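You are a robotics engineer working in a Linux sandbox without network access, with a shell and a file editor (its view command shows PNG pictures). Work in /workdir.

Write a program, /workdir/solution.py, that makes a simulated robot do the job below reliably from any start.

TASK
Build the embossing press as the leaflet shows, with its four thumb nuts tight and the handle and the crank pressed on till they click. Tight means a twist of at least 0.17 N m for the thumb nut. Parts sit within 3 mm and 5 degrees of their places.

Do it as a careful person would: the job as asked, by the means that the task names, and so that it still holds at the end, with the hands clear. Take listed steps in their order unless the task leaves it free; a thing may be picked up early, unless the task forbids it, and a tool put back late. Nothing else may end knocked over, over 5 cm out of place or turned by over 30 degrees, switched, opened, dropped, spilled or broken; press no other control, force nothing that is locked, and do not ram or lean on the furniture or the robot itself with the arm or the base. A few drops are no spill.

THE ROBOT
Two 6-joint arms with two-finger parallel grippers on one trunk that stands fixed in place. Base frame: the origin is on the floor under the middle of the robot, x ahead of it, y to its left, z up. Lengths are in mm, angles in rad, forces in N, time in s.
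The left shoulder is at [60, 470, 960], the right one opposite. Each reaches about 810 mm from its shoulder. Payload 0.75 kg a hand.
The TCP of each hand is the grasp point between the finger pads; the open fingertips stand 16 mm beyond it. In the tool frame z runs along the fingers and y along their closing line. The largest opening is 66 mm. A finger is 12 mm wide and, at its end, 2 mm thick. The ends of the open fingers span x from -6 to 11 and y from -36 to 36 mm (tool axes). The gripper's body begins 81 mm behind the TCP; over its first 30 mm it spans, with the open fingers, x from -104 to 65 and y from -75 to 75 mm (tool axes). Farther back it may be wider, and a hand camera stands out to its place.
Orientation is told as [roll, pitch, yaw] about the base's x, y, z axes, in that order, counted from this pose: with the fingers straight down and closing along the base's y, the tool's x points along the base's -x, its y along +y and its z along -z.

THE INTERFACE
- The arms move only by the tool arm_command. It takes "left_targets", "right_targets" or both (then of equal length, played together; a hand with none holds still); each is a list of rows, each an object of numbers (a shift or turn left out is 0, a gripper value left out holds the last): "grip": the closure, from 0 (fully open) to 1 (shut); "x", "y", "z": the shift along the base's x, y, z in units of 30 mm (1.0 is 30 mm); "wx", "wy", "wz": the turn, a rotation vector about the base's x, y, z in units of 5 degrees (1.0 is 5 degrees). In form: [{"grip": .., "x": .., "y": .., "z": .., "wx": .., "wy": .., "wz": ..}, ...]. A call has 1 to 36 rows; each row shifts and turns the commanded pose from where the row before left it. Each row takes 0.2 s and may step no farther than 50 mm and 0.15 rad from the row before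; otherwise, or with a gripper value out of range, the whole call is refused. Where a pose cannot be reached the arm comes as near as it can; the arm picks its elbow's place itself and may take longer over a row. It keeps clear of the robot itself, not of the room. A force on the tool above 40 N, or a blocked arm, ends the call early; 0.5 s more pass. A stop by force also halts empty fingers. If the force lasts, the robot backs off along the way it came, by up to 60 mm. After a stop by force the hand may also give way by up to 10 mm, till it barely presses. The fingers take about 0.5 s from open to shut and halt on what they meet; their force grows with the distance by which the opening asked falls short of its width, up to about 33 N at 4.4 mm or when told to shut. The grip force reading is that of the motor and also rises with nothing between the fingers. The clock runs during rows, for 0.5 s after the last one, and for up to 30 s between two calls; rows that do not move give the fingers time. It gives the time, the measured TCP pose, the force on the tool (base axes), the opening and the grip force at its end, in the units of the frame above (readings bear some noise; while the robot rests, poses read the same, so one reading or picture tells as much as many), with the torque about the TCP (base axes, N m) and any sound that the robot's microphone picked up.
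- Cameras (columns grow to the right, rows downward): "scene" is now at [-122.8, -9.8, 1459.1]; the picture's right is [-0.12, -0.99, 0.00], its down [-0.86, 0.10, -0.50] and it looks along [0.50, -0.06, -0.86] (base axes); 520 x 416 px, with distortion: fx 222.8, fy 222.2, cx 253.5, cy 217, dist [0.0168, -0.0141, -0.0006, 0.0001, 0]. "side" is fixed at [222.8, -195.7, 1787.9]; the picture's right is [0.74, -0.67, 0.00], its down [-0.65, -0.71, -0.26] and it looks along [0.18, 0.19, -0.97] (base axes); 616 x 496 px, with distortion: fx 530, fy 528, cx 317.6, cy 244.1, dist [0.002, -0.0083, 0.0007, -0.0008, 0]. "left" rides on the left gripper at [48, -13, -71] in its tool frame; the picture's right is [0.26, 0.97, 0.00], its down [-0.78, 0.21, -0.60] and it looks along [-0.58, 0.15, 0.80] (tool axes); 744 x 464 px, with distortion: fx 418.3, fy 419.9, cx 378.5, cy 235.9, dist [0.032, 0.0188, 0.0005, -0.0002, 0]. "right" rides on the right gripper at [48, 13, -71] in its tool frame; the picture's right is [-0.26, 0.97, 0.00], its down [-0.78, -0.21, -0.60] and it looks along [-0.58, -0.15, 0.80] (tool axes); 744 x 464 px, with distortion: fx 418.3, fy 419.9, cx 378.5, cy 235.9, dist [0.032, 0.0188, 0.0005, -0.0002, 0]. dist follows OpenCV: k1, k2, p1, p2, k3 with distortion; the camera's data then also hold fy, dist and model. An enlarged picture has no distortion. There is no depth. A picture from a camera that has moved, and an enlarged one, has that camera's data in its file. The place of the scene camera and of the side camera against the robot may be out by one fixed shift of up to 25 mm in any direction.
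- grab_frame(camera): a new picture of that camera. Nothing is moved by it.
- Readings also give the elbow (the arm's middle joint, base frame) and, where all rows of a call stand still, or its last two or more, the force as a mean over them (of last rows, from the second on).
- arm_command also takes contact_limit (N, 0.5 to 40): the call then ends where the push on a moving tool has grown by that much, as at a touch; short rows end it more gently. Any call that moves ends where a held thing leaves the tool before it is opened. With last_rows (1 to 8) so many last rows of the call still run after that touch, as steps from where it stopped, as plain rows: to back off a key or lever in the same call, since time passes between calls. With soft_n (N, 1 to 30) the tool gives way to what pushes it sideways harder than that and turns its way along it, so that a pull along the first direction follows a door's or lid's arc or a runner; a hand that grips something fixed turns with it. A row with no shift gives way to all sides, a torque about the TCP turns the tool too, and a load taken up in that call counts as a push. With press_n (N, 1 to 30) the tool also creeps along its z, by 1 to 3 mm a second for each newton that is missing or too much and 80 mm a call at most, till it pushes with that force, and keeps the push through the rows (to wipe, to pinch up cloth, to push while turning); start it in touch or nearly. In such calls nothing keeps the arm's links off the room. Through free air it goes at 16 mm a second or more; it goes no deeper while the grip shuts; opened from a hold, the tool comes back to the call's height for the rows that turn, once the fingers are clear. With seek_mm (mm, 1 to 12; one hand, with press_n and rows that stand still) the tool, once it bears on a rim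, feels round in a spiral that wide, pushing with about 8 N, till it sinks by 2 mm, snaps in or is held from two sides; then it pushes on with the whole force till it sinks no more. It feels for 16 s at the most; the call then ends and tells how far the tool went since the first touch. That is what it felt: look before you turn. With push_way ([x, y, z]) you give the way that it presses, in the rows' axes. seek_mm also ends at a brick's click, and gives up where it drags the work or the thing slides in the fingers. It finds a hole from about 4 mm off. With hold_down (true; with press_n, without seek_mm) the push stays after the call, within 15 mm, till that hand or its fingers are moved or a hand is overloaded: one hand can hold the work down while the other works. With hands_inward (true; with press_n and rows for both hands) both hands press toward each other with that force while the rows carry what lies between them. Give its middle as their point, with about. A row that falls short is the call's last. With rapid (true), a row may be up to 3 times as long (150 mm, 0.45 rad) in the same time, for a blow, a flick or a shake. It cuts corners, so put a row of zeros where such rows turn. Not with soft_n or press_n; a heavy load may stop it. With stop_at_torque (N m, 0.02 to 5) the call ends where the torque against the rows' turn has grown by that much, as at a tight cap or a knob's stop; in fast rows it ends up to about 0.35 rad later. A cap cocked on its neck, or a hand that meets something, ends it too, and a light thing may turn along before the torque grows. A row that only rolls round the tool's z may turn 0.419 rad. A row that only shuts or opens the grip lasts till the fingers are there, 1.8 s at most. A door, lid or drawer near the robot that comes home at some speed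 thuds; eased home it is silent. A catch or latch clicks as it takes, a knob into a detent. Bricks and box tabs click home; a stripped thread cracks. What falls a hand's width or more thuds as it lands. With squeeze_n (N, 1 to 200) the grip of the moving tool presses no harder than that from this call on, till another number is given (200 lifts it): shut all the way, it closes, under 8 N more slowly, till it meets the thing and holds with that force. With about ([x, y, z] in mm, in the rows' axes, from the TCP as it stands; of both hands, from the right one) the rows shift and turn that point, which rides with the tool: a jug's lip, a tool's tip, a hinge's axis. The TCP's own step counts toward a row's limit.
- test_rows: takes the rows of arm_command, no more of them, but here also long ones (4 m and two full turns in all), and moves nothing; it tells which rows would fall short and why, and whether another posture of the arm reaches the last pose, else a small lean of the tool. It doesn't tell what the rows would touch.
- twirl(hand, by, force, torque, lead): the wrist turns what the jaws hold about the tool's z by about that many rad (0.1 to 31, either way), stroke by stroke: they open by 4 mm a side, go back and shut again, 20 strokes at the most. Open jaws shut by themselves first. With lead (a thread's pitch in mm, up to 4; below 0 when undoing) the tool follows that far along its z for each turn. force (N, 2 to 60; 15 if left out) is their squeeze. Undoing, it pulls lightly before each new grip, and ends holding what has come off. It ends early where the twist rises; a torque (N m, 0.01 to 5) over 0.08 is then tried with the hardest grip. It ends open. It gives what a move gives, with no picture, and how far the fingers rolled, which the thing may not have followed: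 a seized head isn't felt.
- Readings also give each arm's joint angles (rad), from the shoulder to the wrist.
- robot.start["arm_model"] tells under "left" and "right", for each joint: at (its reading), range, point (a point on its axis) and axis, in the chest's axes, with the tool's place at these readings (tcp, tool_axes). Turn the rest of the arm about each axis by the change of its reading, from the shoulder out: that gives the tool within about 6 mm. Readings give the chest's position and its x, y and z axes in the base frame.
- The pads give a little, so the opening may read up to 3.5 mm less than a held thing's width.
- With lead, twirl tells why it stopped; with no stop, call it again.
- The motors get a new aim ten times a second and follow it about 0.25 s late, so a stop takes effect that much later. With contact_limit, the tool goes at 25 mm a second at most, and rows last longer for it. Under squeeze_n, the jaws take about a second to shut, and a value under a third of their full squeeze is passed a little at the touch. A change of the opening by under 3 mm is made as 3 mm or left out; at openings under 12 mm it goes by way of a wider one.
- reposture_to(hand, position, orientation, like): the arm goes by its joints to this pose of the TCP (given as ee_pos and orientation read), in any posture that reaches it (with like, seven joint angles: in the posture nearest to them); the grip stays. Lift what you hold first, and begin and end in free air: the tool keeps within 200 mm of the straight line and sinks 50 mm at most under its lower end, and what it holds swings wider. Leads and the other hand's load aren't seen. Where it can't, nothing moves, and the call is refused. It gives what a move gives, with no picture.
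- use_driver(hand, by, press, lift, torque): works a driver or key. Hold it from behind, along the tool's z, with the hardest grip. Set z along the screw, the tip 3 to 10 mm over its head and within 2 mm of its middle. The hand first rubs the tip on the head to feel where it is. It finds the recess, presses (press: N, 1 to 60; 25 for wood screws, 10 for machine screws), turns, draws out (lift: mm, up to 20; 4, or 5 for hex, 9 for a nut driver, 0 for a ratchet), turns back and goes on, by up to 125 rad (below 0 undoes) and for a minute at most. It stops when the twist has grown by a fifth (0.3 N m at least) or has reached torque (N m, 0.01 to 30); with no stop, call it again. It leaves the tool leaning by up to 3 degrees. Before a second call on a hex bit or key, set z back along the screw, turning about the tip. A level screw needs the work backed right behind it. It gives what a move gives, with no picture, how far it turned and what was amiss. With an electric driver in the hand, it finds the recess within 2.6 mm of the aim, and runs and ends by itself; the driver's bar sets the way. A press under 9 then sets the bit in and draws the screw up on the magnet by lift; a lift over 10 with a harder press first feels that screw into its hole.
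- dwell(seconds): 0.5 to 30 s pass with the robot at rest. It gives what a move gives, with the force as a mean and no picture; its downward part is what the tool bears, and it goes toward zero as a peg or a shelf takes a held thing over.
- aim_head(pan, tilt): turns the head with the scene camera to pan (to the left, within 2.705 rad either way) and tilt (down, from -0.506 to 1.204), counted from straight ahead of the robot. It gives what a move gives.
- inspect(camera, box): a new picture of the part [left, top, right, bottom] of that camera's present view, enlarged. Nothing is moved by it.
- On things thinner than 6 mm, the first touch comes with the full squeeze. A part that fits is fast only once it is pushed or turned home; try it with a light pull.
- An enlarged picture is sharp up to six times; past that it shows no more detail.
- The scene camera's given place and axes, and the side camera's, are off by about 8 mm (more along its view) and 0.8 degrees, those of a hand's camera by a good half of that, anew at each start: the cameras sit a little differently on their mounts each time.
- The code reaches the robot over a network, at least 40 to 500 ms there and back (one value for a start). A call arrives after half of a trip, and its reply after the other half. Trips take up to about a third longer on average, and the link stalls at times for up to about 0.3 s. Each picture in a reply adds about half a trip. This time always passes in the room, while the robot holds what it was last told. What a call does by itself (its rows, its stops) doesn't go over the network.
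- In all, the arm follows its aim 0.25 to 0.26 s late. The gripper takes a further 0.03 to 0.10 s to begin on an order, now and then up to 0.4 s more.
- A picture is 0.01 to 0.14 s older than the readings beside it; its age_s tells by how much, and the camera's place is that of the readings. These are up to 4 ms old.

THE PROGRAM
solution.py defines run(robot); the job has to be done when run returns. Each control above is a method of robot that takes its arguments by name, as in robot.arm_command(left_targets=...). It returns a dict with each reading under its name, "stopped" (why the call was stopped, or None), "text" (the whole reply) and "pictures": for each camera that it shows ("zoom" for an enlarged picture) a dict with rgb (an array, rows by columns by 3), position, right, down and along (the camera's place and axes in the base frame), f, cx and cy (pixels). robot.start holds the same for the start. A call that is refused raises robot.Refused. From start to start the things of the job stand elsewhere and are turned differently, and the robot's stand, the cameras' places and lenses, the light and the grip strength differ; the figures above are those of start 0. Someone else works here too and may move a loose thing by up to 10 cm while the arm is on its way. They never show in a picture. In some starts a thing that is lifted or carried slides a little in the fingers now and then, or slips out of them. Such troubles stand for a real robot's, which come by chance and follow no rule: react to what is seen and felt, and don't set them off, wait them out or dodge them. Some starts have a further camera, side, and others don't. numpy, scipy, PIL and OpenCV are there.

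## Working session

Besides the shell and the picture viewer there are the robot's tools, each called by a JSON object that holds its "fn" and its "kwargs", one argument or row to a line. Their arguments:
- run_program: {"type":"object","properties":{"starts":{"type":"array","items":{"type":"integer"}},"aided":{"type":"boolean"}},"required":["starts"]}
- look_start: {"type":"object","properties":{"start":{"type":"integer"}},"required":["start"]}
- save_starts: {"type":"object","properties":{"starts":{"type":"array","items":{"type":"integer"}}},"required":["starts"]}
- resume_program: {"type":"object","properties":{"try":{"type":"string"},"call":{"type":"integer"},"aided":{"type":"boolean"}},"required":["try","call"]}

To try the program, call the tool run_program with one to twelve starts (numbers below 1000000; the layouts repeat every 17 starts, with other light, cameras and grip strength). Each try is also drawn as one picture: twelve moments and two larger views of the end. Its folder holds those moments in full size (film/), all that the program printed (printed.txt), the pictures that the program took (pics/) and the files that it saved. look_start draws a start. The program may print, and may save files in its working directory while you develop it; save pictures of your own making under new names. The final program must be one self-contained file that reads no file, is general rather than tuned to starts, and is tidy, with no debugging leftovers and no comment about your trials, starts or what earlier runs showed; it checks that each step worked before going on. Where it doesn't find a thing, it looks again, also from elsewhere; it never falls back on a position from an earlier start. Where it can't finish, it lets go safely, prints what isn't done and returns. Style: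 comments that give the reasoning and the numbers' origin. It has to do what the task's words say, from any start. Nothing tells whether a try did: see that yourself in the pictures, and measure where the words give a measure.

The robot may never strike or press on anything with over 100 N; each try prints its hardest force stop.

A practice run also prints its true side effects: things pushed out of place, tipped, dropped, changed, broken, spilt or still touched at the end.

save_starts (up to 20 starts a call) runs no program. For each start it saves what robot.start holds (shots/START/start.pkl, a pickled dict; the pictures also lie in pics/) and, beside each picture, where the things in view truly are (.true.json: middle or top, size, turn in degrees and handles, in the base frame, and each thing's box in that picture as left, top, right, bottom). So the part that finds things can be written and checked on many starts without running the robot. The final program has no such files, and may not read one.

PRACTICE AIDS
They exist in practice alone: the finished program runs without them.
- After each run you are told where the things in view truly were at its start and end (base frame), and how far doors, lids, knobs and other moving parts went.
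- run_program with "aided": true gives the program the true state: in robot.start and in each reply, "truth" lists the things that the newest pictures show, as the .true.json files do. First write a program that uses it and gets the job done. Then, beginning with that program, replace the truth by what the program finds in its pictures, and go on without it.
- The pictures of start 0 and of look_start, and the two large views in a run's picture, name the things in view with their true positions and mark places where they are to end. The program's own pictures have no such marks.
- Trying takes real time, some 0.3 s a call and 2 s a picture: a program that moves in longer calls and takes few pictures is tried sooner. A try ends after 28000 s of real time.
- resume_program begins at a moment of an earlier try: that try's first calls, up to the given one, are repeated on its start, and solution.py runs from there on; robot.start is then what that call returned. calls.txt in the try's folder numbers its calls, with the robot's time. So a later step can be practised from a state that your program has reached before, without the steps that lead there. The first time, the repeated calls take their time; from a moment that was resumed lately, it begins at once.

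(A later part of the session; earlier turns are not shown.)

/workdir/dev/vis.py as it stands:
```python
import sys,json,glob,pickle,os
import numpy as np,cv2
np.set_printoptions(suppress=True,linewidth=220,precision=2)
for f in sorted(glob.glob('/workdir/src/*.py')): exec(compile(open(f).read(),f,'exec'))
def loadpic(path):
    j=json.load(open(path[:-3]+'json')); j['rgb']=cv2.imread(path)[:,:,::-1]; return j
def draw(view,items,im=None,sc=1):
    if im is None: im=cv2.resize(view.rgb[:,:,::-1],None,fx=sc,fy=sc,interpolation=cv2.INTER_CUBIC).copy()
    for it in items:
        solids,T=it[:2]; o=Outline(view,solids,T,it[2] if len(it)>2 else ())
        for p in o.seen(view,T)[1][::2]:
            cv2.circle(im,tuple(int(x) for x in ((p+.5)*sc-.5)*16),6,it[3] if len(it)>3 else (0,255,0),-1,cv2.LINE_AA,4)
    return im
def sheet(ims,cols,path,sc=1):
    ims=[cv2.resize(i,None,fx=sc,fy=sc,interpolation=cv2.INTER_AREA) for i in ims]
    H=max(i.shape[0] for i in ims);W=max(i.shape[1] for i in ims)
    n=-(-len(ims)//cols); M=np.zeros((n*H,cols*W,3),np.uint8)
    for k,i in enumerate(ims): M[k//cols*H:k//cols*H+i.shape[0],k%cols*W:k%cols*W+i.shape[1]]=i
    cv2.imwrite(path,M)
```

```bash
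cd /workdir; cat dev/hooks.py; cat dev/lg.sh; ls runs | tail -14; dev/lg.sh 048_start45 1 0 400 70 | cut -c1-160
```

```text
# ---- dev only: recording, overlays
import pickle, time, os, traceback
np.set_printoptions(suppress=True, linewidth=200, precision=1)
_LOG = open('log.txt', 'w', buffering=1)
class Rec:
    def __init__(s, r):
        s._r = r; s.start = r.start; s.Refused = r.Refused; s.n = 0; s.t = 0; s.truth = r.start.get('truth'); s.pics = 0
        global REC; REC = s
    def __getattr__(s, name):
        if name.startswith('__'): raise AttributeError(name)
        def f(**k):
            out = getattr(s._r, name)(**k); s.n += 1; s.t = out.get('t', s.t); s.truth = out.get('truth') or s.truth
            s.pics += name in ('inspect', 'grab_frame')
            extra = [l for l in out['text'].split('\n') if not l.startswith(('t:', 'left_', 'right_', 'left joints allow', 'right joints allow', 'chest', 'head', 'stops so')) and l != getattr(s.__class__, 'hard', 0)]
            Rec.hard = next((l for l in extra if l.startswith('hardest')), getattr(Rec, 'hard', 0))
            if name not in ('inspect', 'grab_frame') and (extra or out['stopped']): log('   !', name, out['stopped'], ' | '.join(extra)[:400])
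            return out
        return f
    def __getstate__(s): return {}
def log(*a): print('[%d %.0fs]' % (REC.n, REC.t), *a, file=_LOG)
def sd(step): return step / [1, 1, 1, DEG, DEG, DEG]
def overlay(view, items, name):
    im = cv2.LUT(view.rgb[:, :, ::-1].copy(), (255 * (np.arange(256) / 255) ** .75).astype(np.uint8))
    for solids, T, scr, col in items:
        o = Outline(view, solids, T, scr, most=500)
        if len(o.points):
            for p in o.seen(view, T)[1]: cv2.circle(im, tuple(int(x) for x in p * 16), 10, col, -1, cv2.LINE_AA, 4)
    cv2.putText(im, name, (3, 16), 0, .6, (0, 0, 0), 3); cv2.putText(im, name, (3, 16), 0, .6, (0, 255, 255), 1)
    os.makedirs('o', exist_ok=True); cv2.imwrite('o/' + name.replace(' ', '_') + '.jpg', im)
_fit = Sight.fit
def _fit2(self, view, thing, *a, **k):
    t0 = time.process_time(); f = _fit(self, view, thing, *a, **k); t1 = time.process_time() - t0
    d = np.sqrt(np.diag(self.belief.doubt(thing, view.camera)))
    if not len(f.hits): return f
    log('   fit', view.camera.kind[0], thing.kind, 'q %.2f n %d' % (f.quality, len(f.hits)), 'd', sd(step_between(thing.T, f.T)), 'sd', sd(d), '%.1fs' % t1)
    if not (thing.kind in ('base', 'frame', 'bridge') and f.quality > .75): overlay(view, [(thing.solids, f.T, self.screens(view, thing), (0, 255, 0) if f.quality > .5 else (0, 0, 255))], '%04d%s %s%s' % (REC.n, view.camera.kind[0], thing.kind, self.parts.index(thing) if thing in self.parts else ''))
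    return f
Sight.fit = _fit2
NAMES = {'press base': ('base', (-9, 0, 55)), 'side frame': ('frame', (0, 0, 36.5)), 'bronze bearing block': ('block', (0, 0, 14)), 'pressure pad': ('pad', (0, 0, 5)),
         'plain steel roller': ('steel roller', (5.5, 0, 0)), 'ribbed brass roller': ('brass roller', (-4, 0, 0)), 'feed plate': ('feed plate', (0, 0, 20.5)),
         'gear guard': ('guard', (0, 0, 38)), 'top bridge': ('bridge', (0, 0, 4)), 'thumb nut': ('nut', (0, 0, 7))}
def true_pose(t):
    kind, c = NAMES[t['name']]
    return kind, flat_pose(*t['centre'], (t['yaw'] - 90 * ('roller' in kind)) * DEG) @ pose(-np.array(c))
import sys, types
def _module():
    m = types.ModuleType(__name__); m.__dict__.update(globals()); sys.modules[__name__] = m
def save(S, tag=''):
    _module()
    class P(pickle.Pickler):
        def persistent_id(s, o): return 'robot' if isinstance(o, Rec) else None
    with open('state%d.pkl' % REC.n, 'wb') as f: P(f).dump(S)
    log('SAVED', tag)
def load(path):
    _module()
    class U(pickle.Unpickler):
        def persistent_load(s, p): return REC
        def find_class(s, m, n): return globals()[n] if m == '<run_path>' else super().find_class(m, n)
    REC.n = int(path.split('state')[-1][:-4])
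    return U(open(path, 'rb')).load()

def _wrap(cls, name, before=None, after=None):
    old = getattr(cls, name)
    def new(self, *a, **k):
        try:
            if before: before(self, *a, **k)
        except Exception as e: log('HOOKERR', name, e)
        r = old(self, *a, **k)
        try:
            if after: after(self, r, *a, **k)
        except Exception as e: log('HOOKERR', name, e)
        return r
    new.__name__ = name; setattr(cls, name, new)
def pid(S, p): return '%s%d' % (p.kind, S.parts.index(p))
def fr(arm): return 'F%s w%.1f' % (arm.force.round(0), arm.opening)
_wrap(Hands, 'close_on', lambda s, arm, part, g, sw=0: log(' take', pid(s, part), arm.name, 'lean %.0f' % (lean_of(part.T @ g.T) / DEG), 'sw', sw, 'at', part.middle, 'room %.1f' % hand_room(s.obstacles(part), part.T @ g.T, g.width + 9)),
      lambda s, r, arm, part, g, sw=0: log('  shut', 'want %.1f' % g.width, fr(arm), 'miss', sd(step_between(part.T @ g.T, arm.T))))
_wrap(Hands, 'put_down', lambda s, arm, T: log(' put_down', arm.name, T[:3, 3]))
_wrap(Hands, 'set_aside', lambda s, arm: log(' set_aside', arm.name))
_wrap(Hands, 'take', None, lambda s, r, arm, part, g, sw: setattr(arm, 'l0', part.local))
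_wrap(Hands, 'let_go', lambda s, arm: log('  let_go', arm.name, fr(arm)))
_wrap(Fitter, 'insert', lambda s, arm, seat, t: log(' insert', arm.name, 'lean %.0f' % (lean_of(seat.at(0) @ t @ inv(seat.part.local)) / DEG)))
def _st(s, r, arm, seat, *m):
    d = apply(inv(seat.at(0)), seat.part.T[:3, 3])
    log('  study', r, 'rel', d.round(2), 'h %.1f tilt %.1f yaw %.1f' % (seat.height, seat.tilt / DEG, wrap(yaw_of(inv(seat.at(0)) @ seat.part.T), np.pi) / DEG), fr(arm),
        *(['SLID', sd(step_between(arm.l0, arm.held.local))] if arm.held and hasattr(arm, 'l0') and np.abs(sd(step_between(arm.l0, arm.held.local))).max() > 2.5 else []))
_wrap(Fitter, 'study', None, _st)
_wrap(Mover, 'refind', lambda s, p: log(' refind', pid(s, p), p.middle), lambda s, r, p: log('  found', p.middle, 'up', p.T[2, :3]))
_wrap(Mover, 'route', None, lambda s, r, arm, g, o: r[0] > 3 and log('  LACK %.0f' % r[0], arm.name))
def _tv(s, r, arm, goal, opening=None):
    d = arm.postures(goal)[0] - arm.q
    if np.abs(d).max() > 0.04: log('  OFF', arm.name, 'q', arm.q / DEG, 'd', d / DEG, fr(arm))
_wrap(Mover, 'travel', None, _tv)
_wrap(Job, 'stroke', None, lambda s, r, seat: log(' stroke', r[0].name, 'lean %.0f span %.0f' % (lean_of(r[1][0]) / DEG, len(r[1]) * 7.5)))
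_wrap(Job, 'press', lambda s, arm, part, face, g, f: log(' press', part.kind, arm.name, 'lean %.0f' % (lean_of(part.T @ face @ g.T) / DEG)))
_wrap(Bench, 'drag', lambda s, arm, g, st: log(' drag', st[:, -1].round(2)), lambda s, r, *a: log('  base', s.base.T[:2, 3], '%.0f' % (yaw_of(s.base.T) / DEG)))
def _pl(arm, r, path, free=True, push=ORIGIN, **o):
    log('     mv', arm.name[0], len(path), 'free' * bool(free), ('wiggle%.1f' % norm(push).max() if np.ndim(push) > 1 else push if norm(push) else ''), sd(step_between(arm.pose_at(path[-1]), arm.T)), fr(arm), 'tw %.2f' % arm.twist)
_wrap(Arm, 'play', None, _pl)
_wrap(Survey, 'search', None, lambda s, r, view, kind, *a, **k: r and log('   search', kind, ['%.2f@%s' % (f[0], f[1][:2, 3].round(0)) for f in r]))
_wrap(Mover, 'survey', None, lambda s, r: log(' lost', [p.kind for p in s.parts if p.lost], 'base', s.base.T[:3, 3], '%.0f' % (yaw_of(s.base.T) / DEG)))
RESUME = STOP = None; MAXSET = 4; SKIP = ()
class Stop(Exception): pass
def _persist(self, step, *a):
    k = self.count; self.count += 1
    seat = a[0] if a and isinstance(a[0], Seat) else None
    if k < self.done:
        if seat: seat.part = self.seated[k]
        return
    if STOP is not None and k >= STOP: save(self, k); raise Stop()
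    if k in SKIP: return
    log('== STEP', k, step.__name__, seat and seat.kind, 'cpu %.0f' % time.process_time()); save(self, k)
    for self.setbacks in range(MAXSET + 1):
        try:
            step(*a); break
        except Trouble as e:
            log('!! TROUBLE', e, '@', '>'.join('%s' % f.name for f in traceback.extract_tb(e.__traceback__)[1:] if f.name != 'new'))
            if self.setbacks == MAXSET: raise
            save(self, 'trouble')
        self.recover()
    self.done = k + 1; self.seated[k] = seat and seat.part
Fitter.persist = _persist
def run(robot):
    robot = Rec(robot); job = None
    try:
        if RESUME:
            job = load(RESUME); Mover.survey = lambda s: None; job.recover()
        else:
            job = Job(robot); job.done, job.seated = 0, {}
        job.count = 0
        try:
            for doing in job.steps(): pass
            log('== DONE cpu %.0f' % time.process_time()); print('built')
        except Trouble as e: log('== FAILED', e); print('FAILED', doing, e)
        save(job, 'end'); job.finish()
    except Stop: pass
    except Exception as e: open('crash.txt', 'w').write(traceback.format_exc()); log('!! CRASH', repr(e)); print('CRASH')
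#!/bin/bash
# lg.sh RUN [level 0..3] [from call] [to call] [lines] : 0 steps+troubles, 1 +actions, 2 +fits, 3 +moves
for d in $([ -d /workdir/runs/$1 ] && echo /workdir/runs/$1 || ls -d /workdir/runs/$1*); do echo "#### $(basename $d)"; awk -v L=${2:-1} -v A=${3:-0} -v B=${4:-999999} '{n=substr($1,2)+0; if($1~/^\[[0-9]/ && (n<A||n>B)) next; if(L<3&&/ mv /) next; if(L<2&&(/ fit /&&!/q 0\.[0-5]/||/ search /)) next; if(L<1&&$1~/^\[[0-9]/&&!/TROUBLE|DONE|FAILED| ! |OFF/) next; if(/SAVED/) next; if(/None hardest press/){if(seen[$(NF-1)]++) next}; if(/ ! arm_command stopped/&&!/heard/) next; print}' $d/log.txt | sed 's/ sd .*//; s/  */ /g; s/\[ /[/g; s/\. / /g; s/\.\]/]/g; s/ \]/]/g' | sed "s/ (the readings.*one//; s/; the commanded pose is now the measured one//; s/TROUBLE //; s/hand out of reach, approached as far as the arm can/OOR/; s/arm_command None //" | cut -c1-170 | tail -n ${5:-60}; done
047_start47
047_start48
048_start24
048_start25
048_start26
048_start27
048_start29
048_start34
048_start35
048_start36
048_start38
048_start45
048_start47
048_start48
#### 048_start45
[114 194s] shut want 6.0 F[-3 -3 2] w5.3 miss [0.3 0.4 0.3 0.1 -0.1 -0.2]
[120 199s] let_go right F[-0 4 -2] w5.3
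[127 208s] base [546.4 -65.5] -169
[127 208s] drag [72.9-39.6j 0.8 +0.6j]
[127 208s] take base0 right lean 30 sw 0 at [555.3 -63.8 795] room 19.0
[135 220s] shut want 6.0 F[1 1 0] w5.3 miss [0.2 0 0.7 -0 -0.1 0]
[141 229s] let_go right F[7 2 -5] w5.7
[148 239s] base [446.6 -24.6] -133
[148 239s] drag [-41.7+113.j 0.6 -0.8j]
[148 239s] take base0 right lean 30 sw 0 at [452.7 -18 795] room 19.0
[154 249s] shut want 6.0 F[-2 -2 3] w5.3 miss [0.5 0.5 0.3 -0.2 0.1 0.4]
[160 259s] let_go right F[-1 5 -5] w5.7
[167 270s] base [561.8 -89.5] 177
[167 270s] drag [94 -40.9j 0.6 +0.8j]
[167 270s] take base0 right lean 30 sw 0 at [570.7 -90 795] room 19.0
[172 280s] shut want 6.0 F[-5 -4 0] w5.3 miss [-0.1 -0 0.9 0.2 -0.1 -0.1]
[178 290s] let_go right F[9 4 -5] w5.7
[185 300s] fit r base q 0.39 n 571 d [-8.4 18.8 -0.7 0 0.1 -8]
[185 300s] base [444.3 -12.9] -147
[185 300s] drag [-41.7+113.j 0.6 -0.8j]
[185 300s] take base0 right lean 30 sw 0 at [451.9 -8 795] room 19.0
[191 311s] shut want 6.0 F[-2 -3 3] w5.3 miss [-0 -0.1 0.6 0 -0.2 0.2]
[197 321s] let_go right F[3 9 -3] w5.3
[204 331s] base [536.6 -94.9] 165
[204 331s] drag [77 -42.1j 0.5 +0.9j]
[204 331s] take base0 right lean 30 sw 0 at [545.2 -97.3 795] room 19.0
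[210 342s] shut want 6.0 F[-4 -4 8] w5.3 miss [-0.9 0.1 -1.2 -0.1 -0.1 0.5]
[216 352s] let_go right F[-2 -5 -1] w5.7
[223 362s] base [448.5 -10.9] -141
[223 362s] drag [-24.2+118.9j 0.5 -0.9j]
[223 362s] take base0 right lean 30 sw 0 at [455.5 -5.2 795] room 19.0
[233 376s] shut want 6.0 F[2 2 -0] w5.3 miss [0.3 0.3 -0.2 0.1 -0.1 -0]
[239 386s] let_go right F[4 10 1] w5.3
[246 397s] base [537.4 -101.5] 164
[246 397s] == STEP 3 mount frame cpu 35
[246 397s] take frame5 left lean 7 sw 0 at [662.5 338.6 776.5] room 18.8
[254 410s] shut want 16.0 F[-4 1 1] w15.2 miss [0.1 -0.9 0.2 0.1 -0.2 -0.1]
[256 412s] put_down left [415 0 740]
[256 412s] LACK 10 left
[261 425s] let_go left F[-0 0 0] w15.2
[267 431s] take frame5 right lean 22 sw 0 at [415.6 0.1 776.1] room 4.5
[275 446s] shut want 16.0 F[-4 -3 1] w15.2 miss [1 -0.3 -0.2 -0 0 -0.2]
[277 448s] insert right lean 22
[281 458s] study True rel [-1.5 3.3 104.5] h 104.5 tilt 0.3 yaw -0.1 F[6 2 -2] w15.2
[289 464s] study True rel [1.8 0 95.1] h 95.1 tilt 0.2 yaw 0.2 F[1 1 -2] w15.2
[300 476s] study True rel [-1 -0.5 72] h 71.9 tilt 1.1 yaw 0.0 F[-1 -2 10] w15.2
[310 494s] study True rel [-0.4 -0.9 0.1] h 0.1 tilt 0.9 yaw 0.3 F[1 0 1] w15.2
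[310 494s] let_go right F[1 0 1] w15.2
[317 501s] study True rel [-0.8 -0.2 -0.4] h -0.4 tilt 0.4 yaw 0.4 F[8 3 -0] w66.1
[317 501s] == STEP 4 mount frame cpu 42
[317 501s] take frame6 left lean 39 sw 0 at [660.6 278.8 776.5] room 18.3
[325 512s] shut want 16.0 F[0 -0 1] w15.2 miss [-1 -4.3 1 -0.3 -0 -0.1]
[327 514s] fit l frame q 0.36 n 102 d [-0.7 1.5 0.5 -0.6 -1.2 -0.9]
[327 514s] insert left lean 37
[327 514s] !! the left arm doesn't reach @ mount>insert>travel
[331 519s] put_down left [415 -15 740]
[336 537s] let_go left F[1 -0 2] w15.2
[342 544s] take frame6 right lean 0 sw 0 at [415.7 -15.3 776.4] room 19.0
[350 565s] shut want 16.0 F[-4 -7 1] w15.2 miss [0.5 0 1 0.1 -0 -0]
[352 567s] insert right lean 0
[356 575s] study True rel [0.3 2.1 104.7] h 104.7 tilt 0.3 yaw -0.5 F[7 5 -1] w15.2
[364 581s] study True rel [-0.1 -0.8 101.3] h 101.3 tilt 0.4 yaw 0.0 F[-5 -4 -3] w15.2
[379 600s] study True rel [0.6 0.6 -0.2] h -0.2 tilt 0.1 yaw 0.3 F[1 1 5] w15.2
[379 600s] let_go right F[1 1 5] w15.2
[386 609s] study True rel [0.6 0.5 -0.3] h -0.3 tilt 0.2 yaw 0.3 F[-0 1 -2] w66.1
[386 609s] == STEP 5 mount block cpu 47
[386 609s] take block14 left lean 0 sw 0 at [543.6 274.5 760] room 4.9
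[392 624s] shut want 23.2 F[-2 1 3] w22.8 miss [1 -0 -0.1 0.1 -0.3 0.1]
[394 626s] put_down left [415 60 740]
[400 642s] let_go left F[0 -1 7] w22.8
```

```bash
cd /workdir; cat /tmp/ld.py; cat dev/ed.py; dev/lg.sh 048_start29 1 1150 1700 120 | cut -c1-150
```

```text
import os,sys,glob
os.chdir('/tmp')
exec(open('/workdir/dev/vis.py').read()); exec(open('/workdir/dev/hooks.py').read())
class B: start={}; Refused=Exception
Rec(B)
def sub(f,a,b,n=1):
    f='/workdir/'+f if '/' in f else __import__('glob').glob('/workdir/src/'+f+'_*.py')[0]
    s=open(f).read(); assert s.count(a)==1 or (n==0 and a in s),(f,s.count(a),a); open(f,'w').write(s.replace(a,b))
#### 048_start29
[1260 1721s] fit r base q 0.48 n 154 d [1.1 0.2 0.6 0.1 -0.1 -0.3]
[1272 1737s] !! the fingers missed the nut @ screw_down
[1273 1738s] let_go left F[-7 16 6] w0.0
[1279 1748s] refind base0 [381.3 -13.4 794.9]
[1283 1758s] fit s base q 0.42 n 184 d [0.8 1.7 0.1 0 0 -0.2]
[1284 1758s] found [386.5 -18.2 794.9] up [-0 -0 1]
[1288 1778s] study True rel [-0.1 -0.2 -5.9] h -5.9 tilt 0.2 yaw 0.4 F[-5 8 -2] w66.0
[1288 1778s] stroke left lean 16 span 150
[1290 1784s] OFF left q [55.9 58.4 25.7 -15.6 92.8 73.7] d [0.3 -1.5 2.8 0 -1.2 0.6] F[-2 3 -3] w66.0
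[1293 1785s] study True rel [-0.1 -0.1 -5.8] h -5.8 tilt 0.3 yaw 0.4 F[-3 2 -2] w66.0
[1364 1855s] let_go left F[2 -3 1] w34.8
[1371 1862s] study True rel [0.1 -0.1 -6.2] h -6.2 tilt 0.3 yaw 0.7 F[-3 4 -1] w65.8
[1371 1862s] == STEP 19 mount nut cpu 173
[1371 1862s] take nut20 left lean 7 sw 0 at [337.8 219.3 753] room 1.8
[1387 1882s] shut want 23.6 F[-8 6 32] w23.1 miss [2.2 -1.3 3.4 -0.1 -0.3 -0.1]
[1389 1884s] insert left lean 7
[1395 1903s] study True rel [4.2 0.8 7] h 7.0 tilt 4.8 yaw -2.0 F[2 -2 -0] w22.2 SLID [-0.8 -0.1 -0.3 1.2 -4.3 0.7]
[1399 1906s] fit r bridge q 0.34 n 327 d [0.2 -0 0 0 -0 -0.1]
[1399 1906s] fit r bridge q 0.33 n 333 d [0.2 -0.1 -0 0 -0 -0]
[1399 1906s] study True rel [-0.8 -0.2 14.1] h 14.1 tilt 0.1 yaw -0.9 F[3 -5 -2] w22.2 SLID [-0.5 -0.2 -1.1 0.9 -4.4 1.1]
[1406 1912s] fit r bridge q 0.34 n 309 d [0.2 -0.1 -0 0 -0 -0]
[1406 1912s] fit r bridge q 0.35 n 310 d [0.1 -0 -0 0 -0 -0]
[1406 1912s] fit r nut q 0.56 n 81 d [-2.4 -0.1 1.2 -6.3 -3.2 0.4]
[1406 1912s] study True rel [0.4 0.2 9.2] h 9.3 tilt 0.7 yaw -5.1 F[1 0 8] w22.2 SLID [-0.4 -0.2 -1.7 -0.3 -5.4 6.1]
[1414 1920s] fit r base q 0.57 n 40 d [0 -0.1 0 -0 -0 -0.1]
[1414 1920s] fit r base q 0.57 n 40 d [0 -0.1 0 -0 -0 -0]
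[1414 1920s] fit r bridge q 0.32 n 339 d [0.1 -0 0 0 -0 0]
[1414 1920s] fit r bridge q 0.32 n 338 d [0 -0 0 0 -0 0]
[1414 1920s] study True rel [-0.8 0.2 13.4] h 13.4 tilt 0.8 yaw 6.5 F[1 -3 -1] w22.2 SLID [-0.4 -0.4 -1.7 1.4 -5.1 -0.1]
[1422 1931s] fit r base q 0.52 n 24 d [0.1 0 -0 -0 -0 0.1]
[1422 1931s] fit r bridge q 0.32 n 292 d [0.4 -0.1 0 0 -0 0]
[1422 1931s] fit r bridge q 0.34 n 294 d [0.3 -0.1 0 0 -0 -0]
[1422 1931s] study True rel [-0.1 -0.6 2.4] h 2.4 tilt 0.6 yaw 1.5 F[-1 3 14] w22.2 SLID [-0.7 -0.2 -1.1 1.6 -6 -1.3]
[1422 1931s] let_go left F[-1 3 14] w22.2
[1429 1939s] study True rel [-0.2 -0.7 0] h 0.0 tilt 0.1 yaw -0.1 F[0 -0 -3] w66.0
[1429 1939s] == STEP 20 screw_down nut cpu 181
[1429 1939s] stroke left lean 1 span 338
[1434 1949s] fit r base q 0.55 n 19 d [-1 -0.1 -1.4 -0.1 0.1 0]
[1434 1949s] study True rel [-0.3 -0.5 0.2] h 0.2 tilt 0.3 yaw -0.2 F[-1 2 -1] w66.0
[1551 2123s] let_go left F[4 -6 1] w35.2
[1558 2131s] study True rel [0.2 -0.5 -5.7] h -5.7 tilt 0.3 yaw -0.2 F[4 -8 1] w66.0
[1558 2131s] == STEP 21 mount nut cpu 187
[1558 2131s] take nut19 left lean 0 sw 0 at [337.8 281.7 753] room 2.0
[1561 2139s] fit l nut q 0.55 n 125 d [6.5 -6.2 2.1 -0.3 -0.4 -1.6]
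[1574 2153s] !! stopped in row 1 (left hand): the force on the tool passed its limit at 51 N @ mount>fetch>take>close_on>grip>call
[1575 2154s] let_go left F[-1 0 -3] w22.0
[1581 2161s] refind base0 [385.6 -15.2 795.1]
[1585 2170s] OFF right q [13.7 -18.5 102.9 2.8 94.1 16.7] d [0.1 0.1 2.6 -0.9 -2.1 -0.9] F[1 1 1] w66.0
[1586 2170s] found [385.7 -15.9 795.1] up [-0 -0 1]
[1586 2170s] take nut19 left lean 0 sw 0 at [348.4 274.3 752.8] room 1.8
[1601 2187s] shut want 23.6 F[-4 2 30] w23.5 miss [1.8 -2.2 3.4 -0.6 -0.4 0]
[1603 2189s] insert left lean 1
[1608 2201s] study True rel [-2.9 -0.7 7.1] h 7.1 tilt 0.6 yaw -0.4 F[-2 3 -2] w23.8
[1614 2205s] fit r base q 0.38 n 13 d [-0.1 0.3 0.1 0 -0 0]
[1614 2205s] study True rel [-0.6 -1.1 10.1] h 10.1 tilt 0.1 yaw -0.3 F[6 -7 -1] w23.8
[1618 2209s] fit r frame q 0.54 n 14 d [-0.3 0.6 0.2 0 -0 -0]
[1618 2209s] study True rel [0.1 -0.8 -0.2] h -0.2 tilt 0.3 yaw -0.3 F[-1 0 1] w23.5
[1618 2209s] let_go left F[-1 0 1] w23.5
[1625 2217s] fit r frame q 0.52 n 14 d [-0.3 0.5 0 0 0 0.1]
[1625 2217s] fit l frame q 0.59 n 15 d [0.1 0.1 0 0 -0 0]
[1625 2217s] study True rel [0.1 -0.7 -0.2] h -0.2 tilt 0.2 yaw 0.1 F[5 -5 -0] w65.6
[1625 2217s] == STEP 22 screw_down nut cpu 190
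[1625 2217s] stroke left lean 1 span 330
[1630 2232s] study True rel [0.1 -0.8 -0.1] h -0.1 tilt 0.2 yaw 0.3 F[0 -0 -0] w65.6
```

```bash
cd /workdir; dev/lg.sh 048_start29 3 1371 1389 40 | cut -c1-130; dev/lg.sh 048_start29 3 1700 1800 70 | cut -c1-130; cat runs/048_start29/printed.txt | head
```

```text
#### 048_start29
[1371 1862s] fit r base q 0.66 n 20 d [0.3 -0 -0.1 -0 0 -0.2]
[1371 1862s] fit r frame q 1.00 n 55 d [-0.1 -0.1 0 -0 0 -0.1]
[1371 1862s] fit r bridge q 0.94 n 135 d [0.3 -0.3 -0 0 0.1 0.1]
[1371 1862s] fit l bridge q 0.97 n 59 d [0.9 -0.4 -0.5 0 -0.1 -0.2]
[1371 1862s] fit r nut q 0.93 n 142 d [0.1 -0.3 -0.4 0.1 0 0]
[1371 1862s] fit l nut q 0.93 n 129 d [-0.2 0.1 -0.1 -0 -0 0.2]
[1371 1862s] study True rel [0.1 -0.1 -6.2] h -6.2 tilt 0.3 yaw 0.7 F[-3 4 -1] w65.8
[1371 1862s] == STEP 19 mount nut cpu 173
[1371 1862s] take nut20 left lean 7 sw 0 at [337.8 219.3 753] room 1.8
[1372 1867s] mv l 16 free [-0.1 0.7 0.1 -0.1 -0.1 0] F[2 -1 1] w65.8 tw -0.03
[1374 1868s] fit l nut q 0.90 n 103 d [4.7 -3.8 -0.3 -0.3 -0.1 -3.5]
[1375 1870s] mv l 4 free [-0.2 0.3 0.4 -0.1 -0.2 0.1] F[-3 3 2] w31.7 tw -0.00
[1376 1872s] mv l 8 free [-0.1 0.6 2 0.1 0.4 0] F[-2 2 10] w31.9 tw -0.01
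[1377 1873s] mv l 1 free [0.7 0.5 3.7 0 0.3 0.5] F[-2 6 20] w32.8 tw 0.11
[1378 1874s] mv l 1 free [1.3 -0.1 3.6 -0.1 0 0.5] F[-4 4 24] w33.0 tw 0.07
[1379 1875s] mv l 1 free [1.5 -0.3 3.7 -0.1 -0.1 0.5] F[-5 6 29] w33.0 tw 0.17
[1380 1876s] mv l 1 free [1.6 -0.4 3.7 -0.2 -0.4 0.6] F[-5 6 34] w33.2 tw 0.15
[1381 1876s] mv l 1 free [1.8 -1 3.5 -0.2 -0.3 0.4] F[-10 9 29] w33.0 tw 0.13
[1382 1877s] mv l 1 free [1.9 -1.1 3.4 -0.4 -0.4 0.2] F[-5 6 37] w33.2 tw 0.16
[1383 1878s] mv l 1 free [1.9 -1.1 3.5 -0.3 -0.4 0.2] F[-6 8 36] w32.8 tw 0.16
[1384 1879s] mv l 1 free [1.8 -1 3.5 -0.3 -0.4 0.2] F[-4 4 36] w32.8 tw 0.16
[1385 1880s] mv l 1 free [1.9 -1.1 3.5 -0.4 -0.5 0.2] F[-4 7 37] w32.8 tw 0.16
[1386 1880s] mv l 1 free [1.9 -1.2 3.5 -0.4 -0.5 0.2] F[-5 6 37] w32.8 tw 0.13
[1387 1882s] shut want 23.6 F[-8 6 32] w23.1 miss [2.2 -1.3 3.4 -0.1 -0.3 -0.1]
[1388 1884s] mv l 7 [-2.8 0.7 -11.8 0.5 0.5 -1.1] F[0 -1 -3] w23.1 tw -0.01
[1389 1884s] fit l nut q 0.89 n 110 d [2 0.2 1.6 1.5 1.7 -0.5]
[1389 1884s] insert left lean 7
#### 048_start29
[1735 2401s] mv l 1 free [1.7 0.2 3.6 0 -0.3 0.5] F[3 3 36] w32.3 tw 0.14
[1736 2402s] mv l 1 free [1.8 0.1 3.7 -0 -0.3 0.7] F[-3 6 35] w32.6 tw 0.21
[1737 2403s] mv l 1 free [1.8 0.1 3.7 -0 -0.3 0.7] F[-4 6 36] w32.6 tw 0.29
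[1738 2404s] mv l 1 free [1.8 0.1 3.7 -0 -0.3 0.7] F[-4 5 37] w32.6 tw 0.30
[1739 2405s] !! stopped in row 1 (left hand): the force on the tool passed its limit at 40 N @ mount>fetch>take>close_on>settle>sl
[1740 2406s] mv l 1 [0 0 0.1 -0 0 0.1] F[-1 1 -3] w31.9 tw -0.04
[1740 2406s] let_go left F[-1 1 -3] w31.9
[1741 2406s] mv l 1 [0 0 0 0 0 0] F[0 0 -3] w31.9 tw -0.01
[1743 2409s] mv l 6 [3.7 -3.1 3 -0.6 -0.8 -0.2] F[0 -1 -4] w38.7 tw 0.03
[1744 2411s] mv l 3 free [3.5 -2.5 4.1 -0.4 -1 -0.2] F[-0 -0 -3] w38.7 tw 0.05
[1746 2413s] mv r 1 [0.3 1.2 3.6 0.6 -0 -0] F[0 1 -2] w66.0 tw -0.01
[1746 2413s] refind base0 [385.9 -16.4 795.1]
[1747 2416s] mv l 11 free [3.2 -4.6 3.1 -0.1 -0 -0.3] F[0 -0 -2] w65.8 tw 0.03
[1749 2421s] mv r 18 free [0.5 0.6 15.1 1.4 -0.9 -0.9] F[4 0 2] w66.0 tw -0.01
[1750 2422s] OFF right q [13.1 -18.8 102.9 3.3 93.8 15.9] d [0.9 0.5 2.5 -1.3 -1.8 -0.3] F[1 1 0] w66.0
[1751 2422s] fit s base q 0.91 n 142 d [0.2 0.2 -0.2 -0 0 -0.2]
[1751 2422s] found [386 -16.2 795] up [0 -0 1]
[1751 2422s] take nut18 left lean 15 sw 0 at [290.2 292 745.5] room -1.2
[1752 2426s] mv l 11 free [-1.2 1.9 0.4 0.1 -0 0.2] F[1 -0 2] w65.8 tw -0.05
[1753 2426s] fit l nut q 0.92 n 85 d [-1.8 -1.2 -0.3 0.2 0.1 -0.2]
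[1754 2427s] mv l 4 free [0.6 -1.1 -0.1 -0.2 -0.2 -0.1] F[0 0 2] w31.9 tw -0.00
[1755 2430s] mv l 8 free [1.2 -0.7 2.8 0 -0.1 -0.3] F[-0 1 17] w32.1 tw 0.04
[1756 2430s] mv l 1 free [1.9 -0.8 4.6 0 -0.2 0] F[-1 3 26] w32.1 tw 0.09
[1757 2431s] mv l 1 free [2 -0.8 4.6 -0.1 -0.2 0.4] F[-4 5 31] w32.3 tw 0.09
[1758 2432s] mv l 1 free [2.2 -0.7 4.5 -0.1 -0.2 0.6] F[-0 3 39] w32.3 tw 0.10
[1759 2433s] !! stopped in row 1 (left hand): the force on the tool passed its limit at 50 N @ mount>fetch>take>close_on>settle>sl
[1760 2434s] mv l 1 [0 -0.1 0 -0.1 0 0] F[-2 1 1] w31.9 tw 0.03
[1760 2434s] let_go left F[-2 1 1] w31.9
[1761 2435s] mv l 1 [-0 0 -0 0 0.1 0] F[-1 0 -3] w31.9 tw 0.03
[1763 2438s] mv l 6 [3.8 -2.2 3.9 -0.6 -0.9 -0.2] F[-1 -0 -3] w38.7 tw 0.03
[1764 2439s] mv l 3 free [3.9 -1.7 3.2 -0.6 -1 0.1] F[-1 -1 -3] w38.7 tw -0.04
[1766 2441s] mv r 1 [0.2 -0.1 0.5 -0 -0.1 -0.1] F[-2 -1 -3] w66.0 tw -0.01
[1766 2441s] refind base0 [386 -16.3 795]
[1767 2444s] mv l 11 free [0.3 -2.7 1.6 -0.1 -0.1 -0.3] F[0 -0 -2] w65.8 tw -0.00
[1769 2445s] fit s base q 0.91 n 141 d [0 -0 -0.1 0 0 -0]
[1769 2445s] found [386 -16.3 794.9] up [0 -0 1]
[1769 2445s] take nut18 left lean 14 sw 0 at [290.3 291.3 745.5] room -0.7
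[1770 2452s] mv l 26 free [-0.4 0.4 -0.9 -0.1 0.2 -0.2] F[1 -1 2] w65.8 tw -0.01
[1771 2452s] fit l nut q 0.90 n 128 d [-2.9 -1.7 0.3 0.1 0.3 -0.9]
[1772 2454s] mv l 4 free [0.4 -0 -0.4 0.1 -0.1 0.4] F[1 -1 2] w31.9 tw -0.02
[1773 2456s] mv l 8 free [1.5 -0.6 2.4 0.2 -0.1 0.2] F[1 1 8] w31.9 tw 0.02
[1774 2457s] mv l 1 free [2.1 -0.7 4.2 0.2 -0.1 0.3] F[-0 2 22] w32.1 tw 0.09
[1775 2457s] mv l 1 free [2.1 -0.7 4.2 -0.1 -0.4 0.5] F[0 3 30] w32.3 tw 0.14
[1776 2458s] mv l 1 free [2.2 -0.7 4.2 -0.2 -0.5 0.6] F[-1 4 38] w32.6 tw 0.19
[1777 2459s] mv l 1 free [2.2 -0.8 4.2 -0.3 -0.4 0.7] F[-6 8 38] w32.6 tw 0.26
[1778 2460s] mv l 1 free [2.2 -0.8 4.3 -0.3 -0.4 0.7] F[-4 6 39] w32.6 tw 0.37
[1779 2461s] !! stopped in row 1 (left hand): the force on the tool passed its limit at 43 N @ mount>fetch>take>close_on>settle>sl
[1780 2462s] mv l 1 [0 0 0 -0 0 0.1] F[-0 -0 -2] w31.9 tw 0.03
[1780 2462s] let_go left F[-0 -0 -2] w31.9
[1781 2463s] mv l 1 [0 0 0 0 0 0] F[0 -0 -2] w31.9 tw 0.03
[1783 2466s] mv l 6 [3.4 -3.3 3.8 -0.5 -0.9 -0.3] F[-0 -1 -4] w38.7 tw -0.01
[1784 2467s] mv l 3 free [3.7 -2.4 4 -0.6 -1.3 0] F[-1 0 -3] w38.7 tw -0.01
[1786 2469s] mv r 1 [0.1 0.1 0.5 0.1 -0.2 0] F[1 0 -1] w66.0 tw 0.01
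[1786 2469s] refind base0 [386 -16.3 795]
[1787 2475s] mv l 26 free [1.8 -0.6 1.9 0.9 1.7 0] F[-0 0 -3] w65.8 tw -0.01
[1789 2475s] fit s base q 0.90 n 141 d [0 -0 -0.1 0 0 0]
[1789 2475s] found [386 -16.3 794.9] up [0 -0 1]
[1789 2475s] take nut18 left lean 15 sw 0 at [289.6 290.8 745.6] room -0.5
[1790 2482s] mv l 26 free [-1.1 0.4 0 -0 0 0] F[1 0 1] w65.8 tw -0.02
[1791 2482s] fit l nut q 0.90 n 128 d [-0.2 -0.2 -0 0.1 -0 -0.2]
[1792 2484s] mv l 4 free [0.5 -0.7 -0.2 0.2 0.2 0.3] F[1 -0 2] w31.9 tw -0.01
[1793 2486s] mv l 8 free [1.5 -0.1 2.4 -0.2 -0.3 0.1] F[-0 1 16] w32.1 tw 0.08
[1794 2487s] mv l 1 free [2.2 -0.2 4.2 -0.3 -0.5 0.2] F[-1 3 30] w32.3 tw 0.09
[1795 2488s] mv l 1 free [2.1 -0.2 4.2 -0.2 -0.5 0.3] F[-6 5 28] w32.1 tw 0.11
[1796 2489s] mv l 1 free [2.2 -0.3 4.2 -0.2 -0.5 0.4] F[-6 6 33] w32.3 tw 0.22
[1797 2490s] mv l 1 free [2.2 -0.3 4.2 -0.2 -0.5 0.4] F[-6 7 34] w32.3 tw 0.17
[1798 2490s] mv l 1 free [2.3 -0.3 4.2 -0.2 -0.5 0.4] F[-5 6 37] w32.6 tw 0.21
[1799 2492s] !! stopped in row 1 (left hand): the force on the tool passed its limit at 40 N @ mount>fetch>take>close_on>settle>sl
[1800 2492s] mv l 1 [-0.1 0.1 -0 0.1 -0 0] F[-0 0 1] w31.9 tw 0.03
[1800 2492s] let_go left F[-0 0 1] w31.9
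FAILED the thumb nuts stopped in row 1 (left hand): the force on the tool passed its limit at 41 N (the readings are from after the stop); the commanded pose is now the measured one
```

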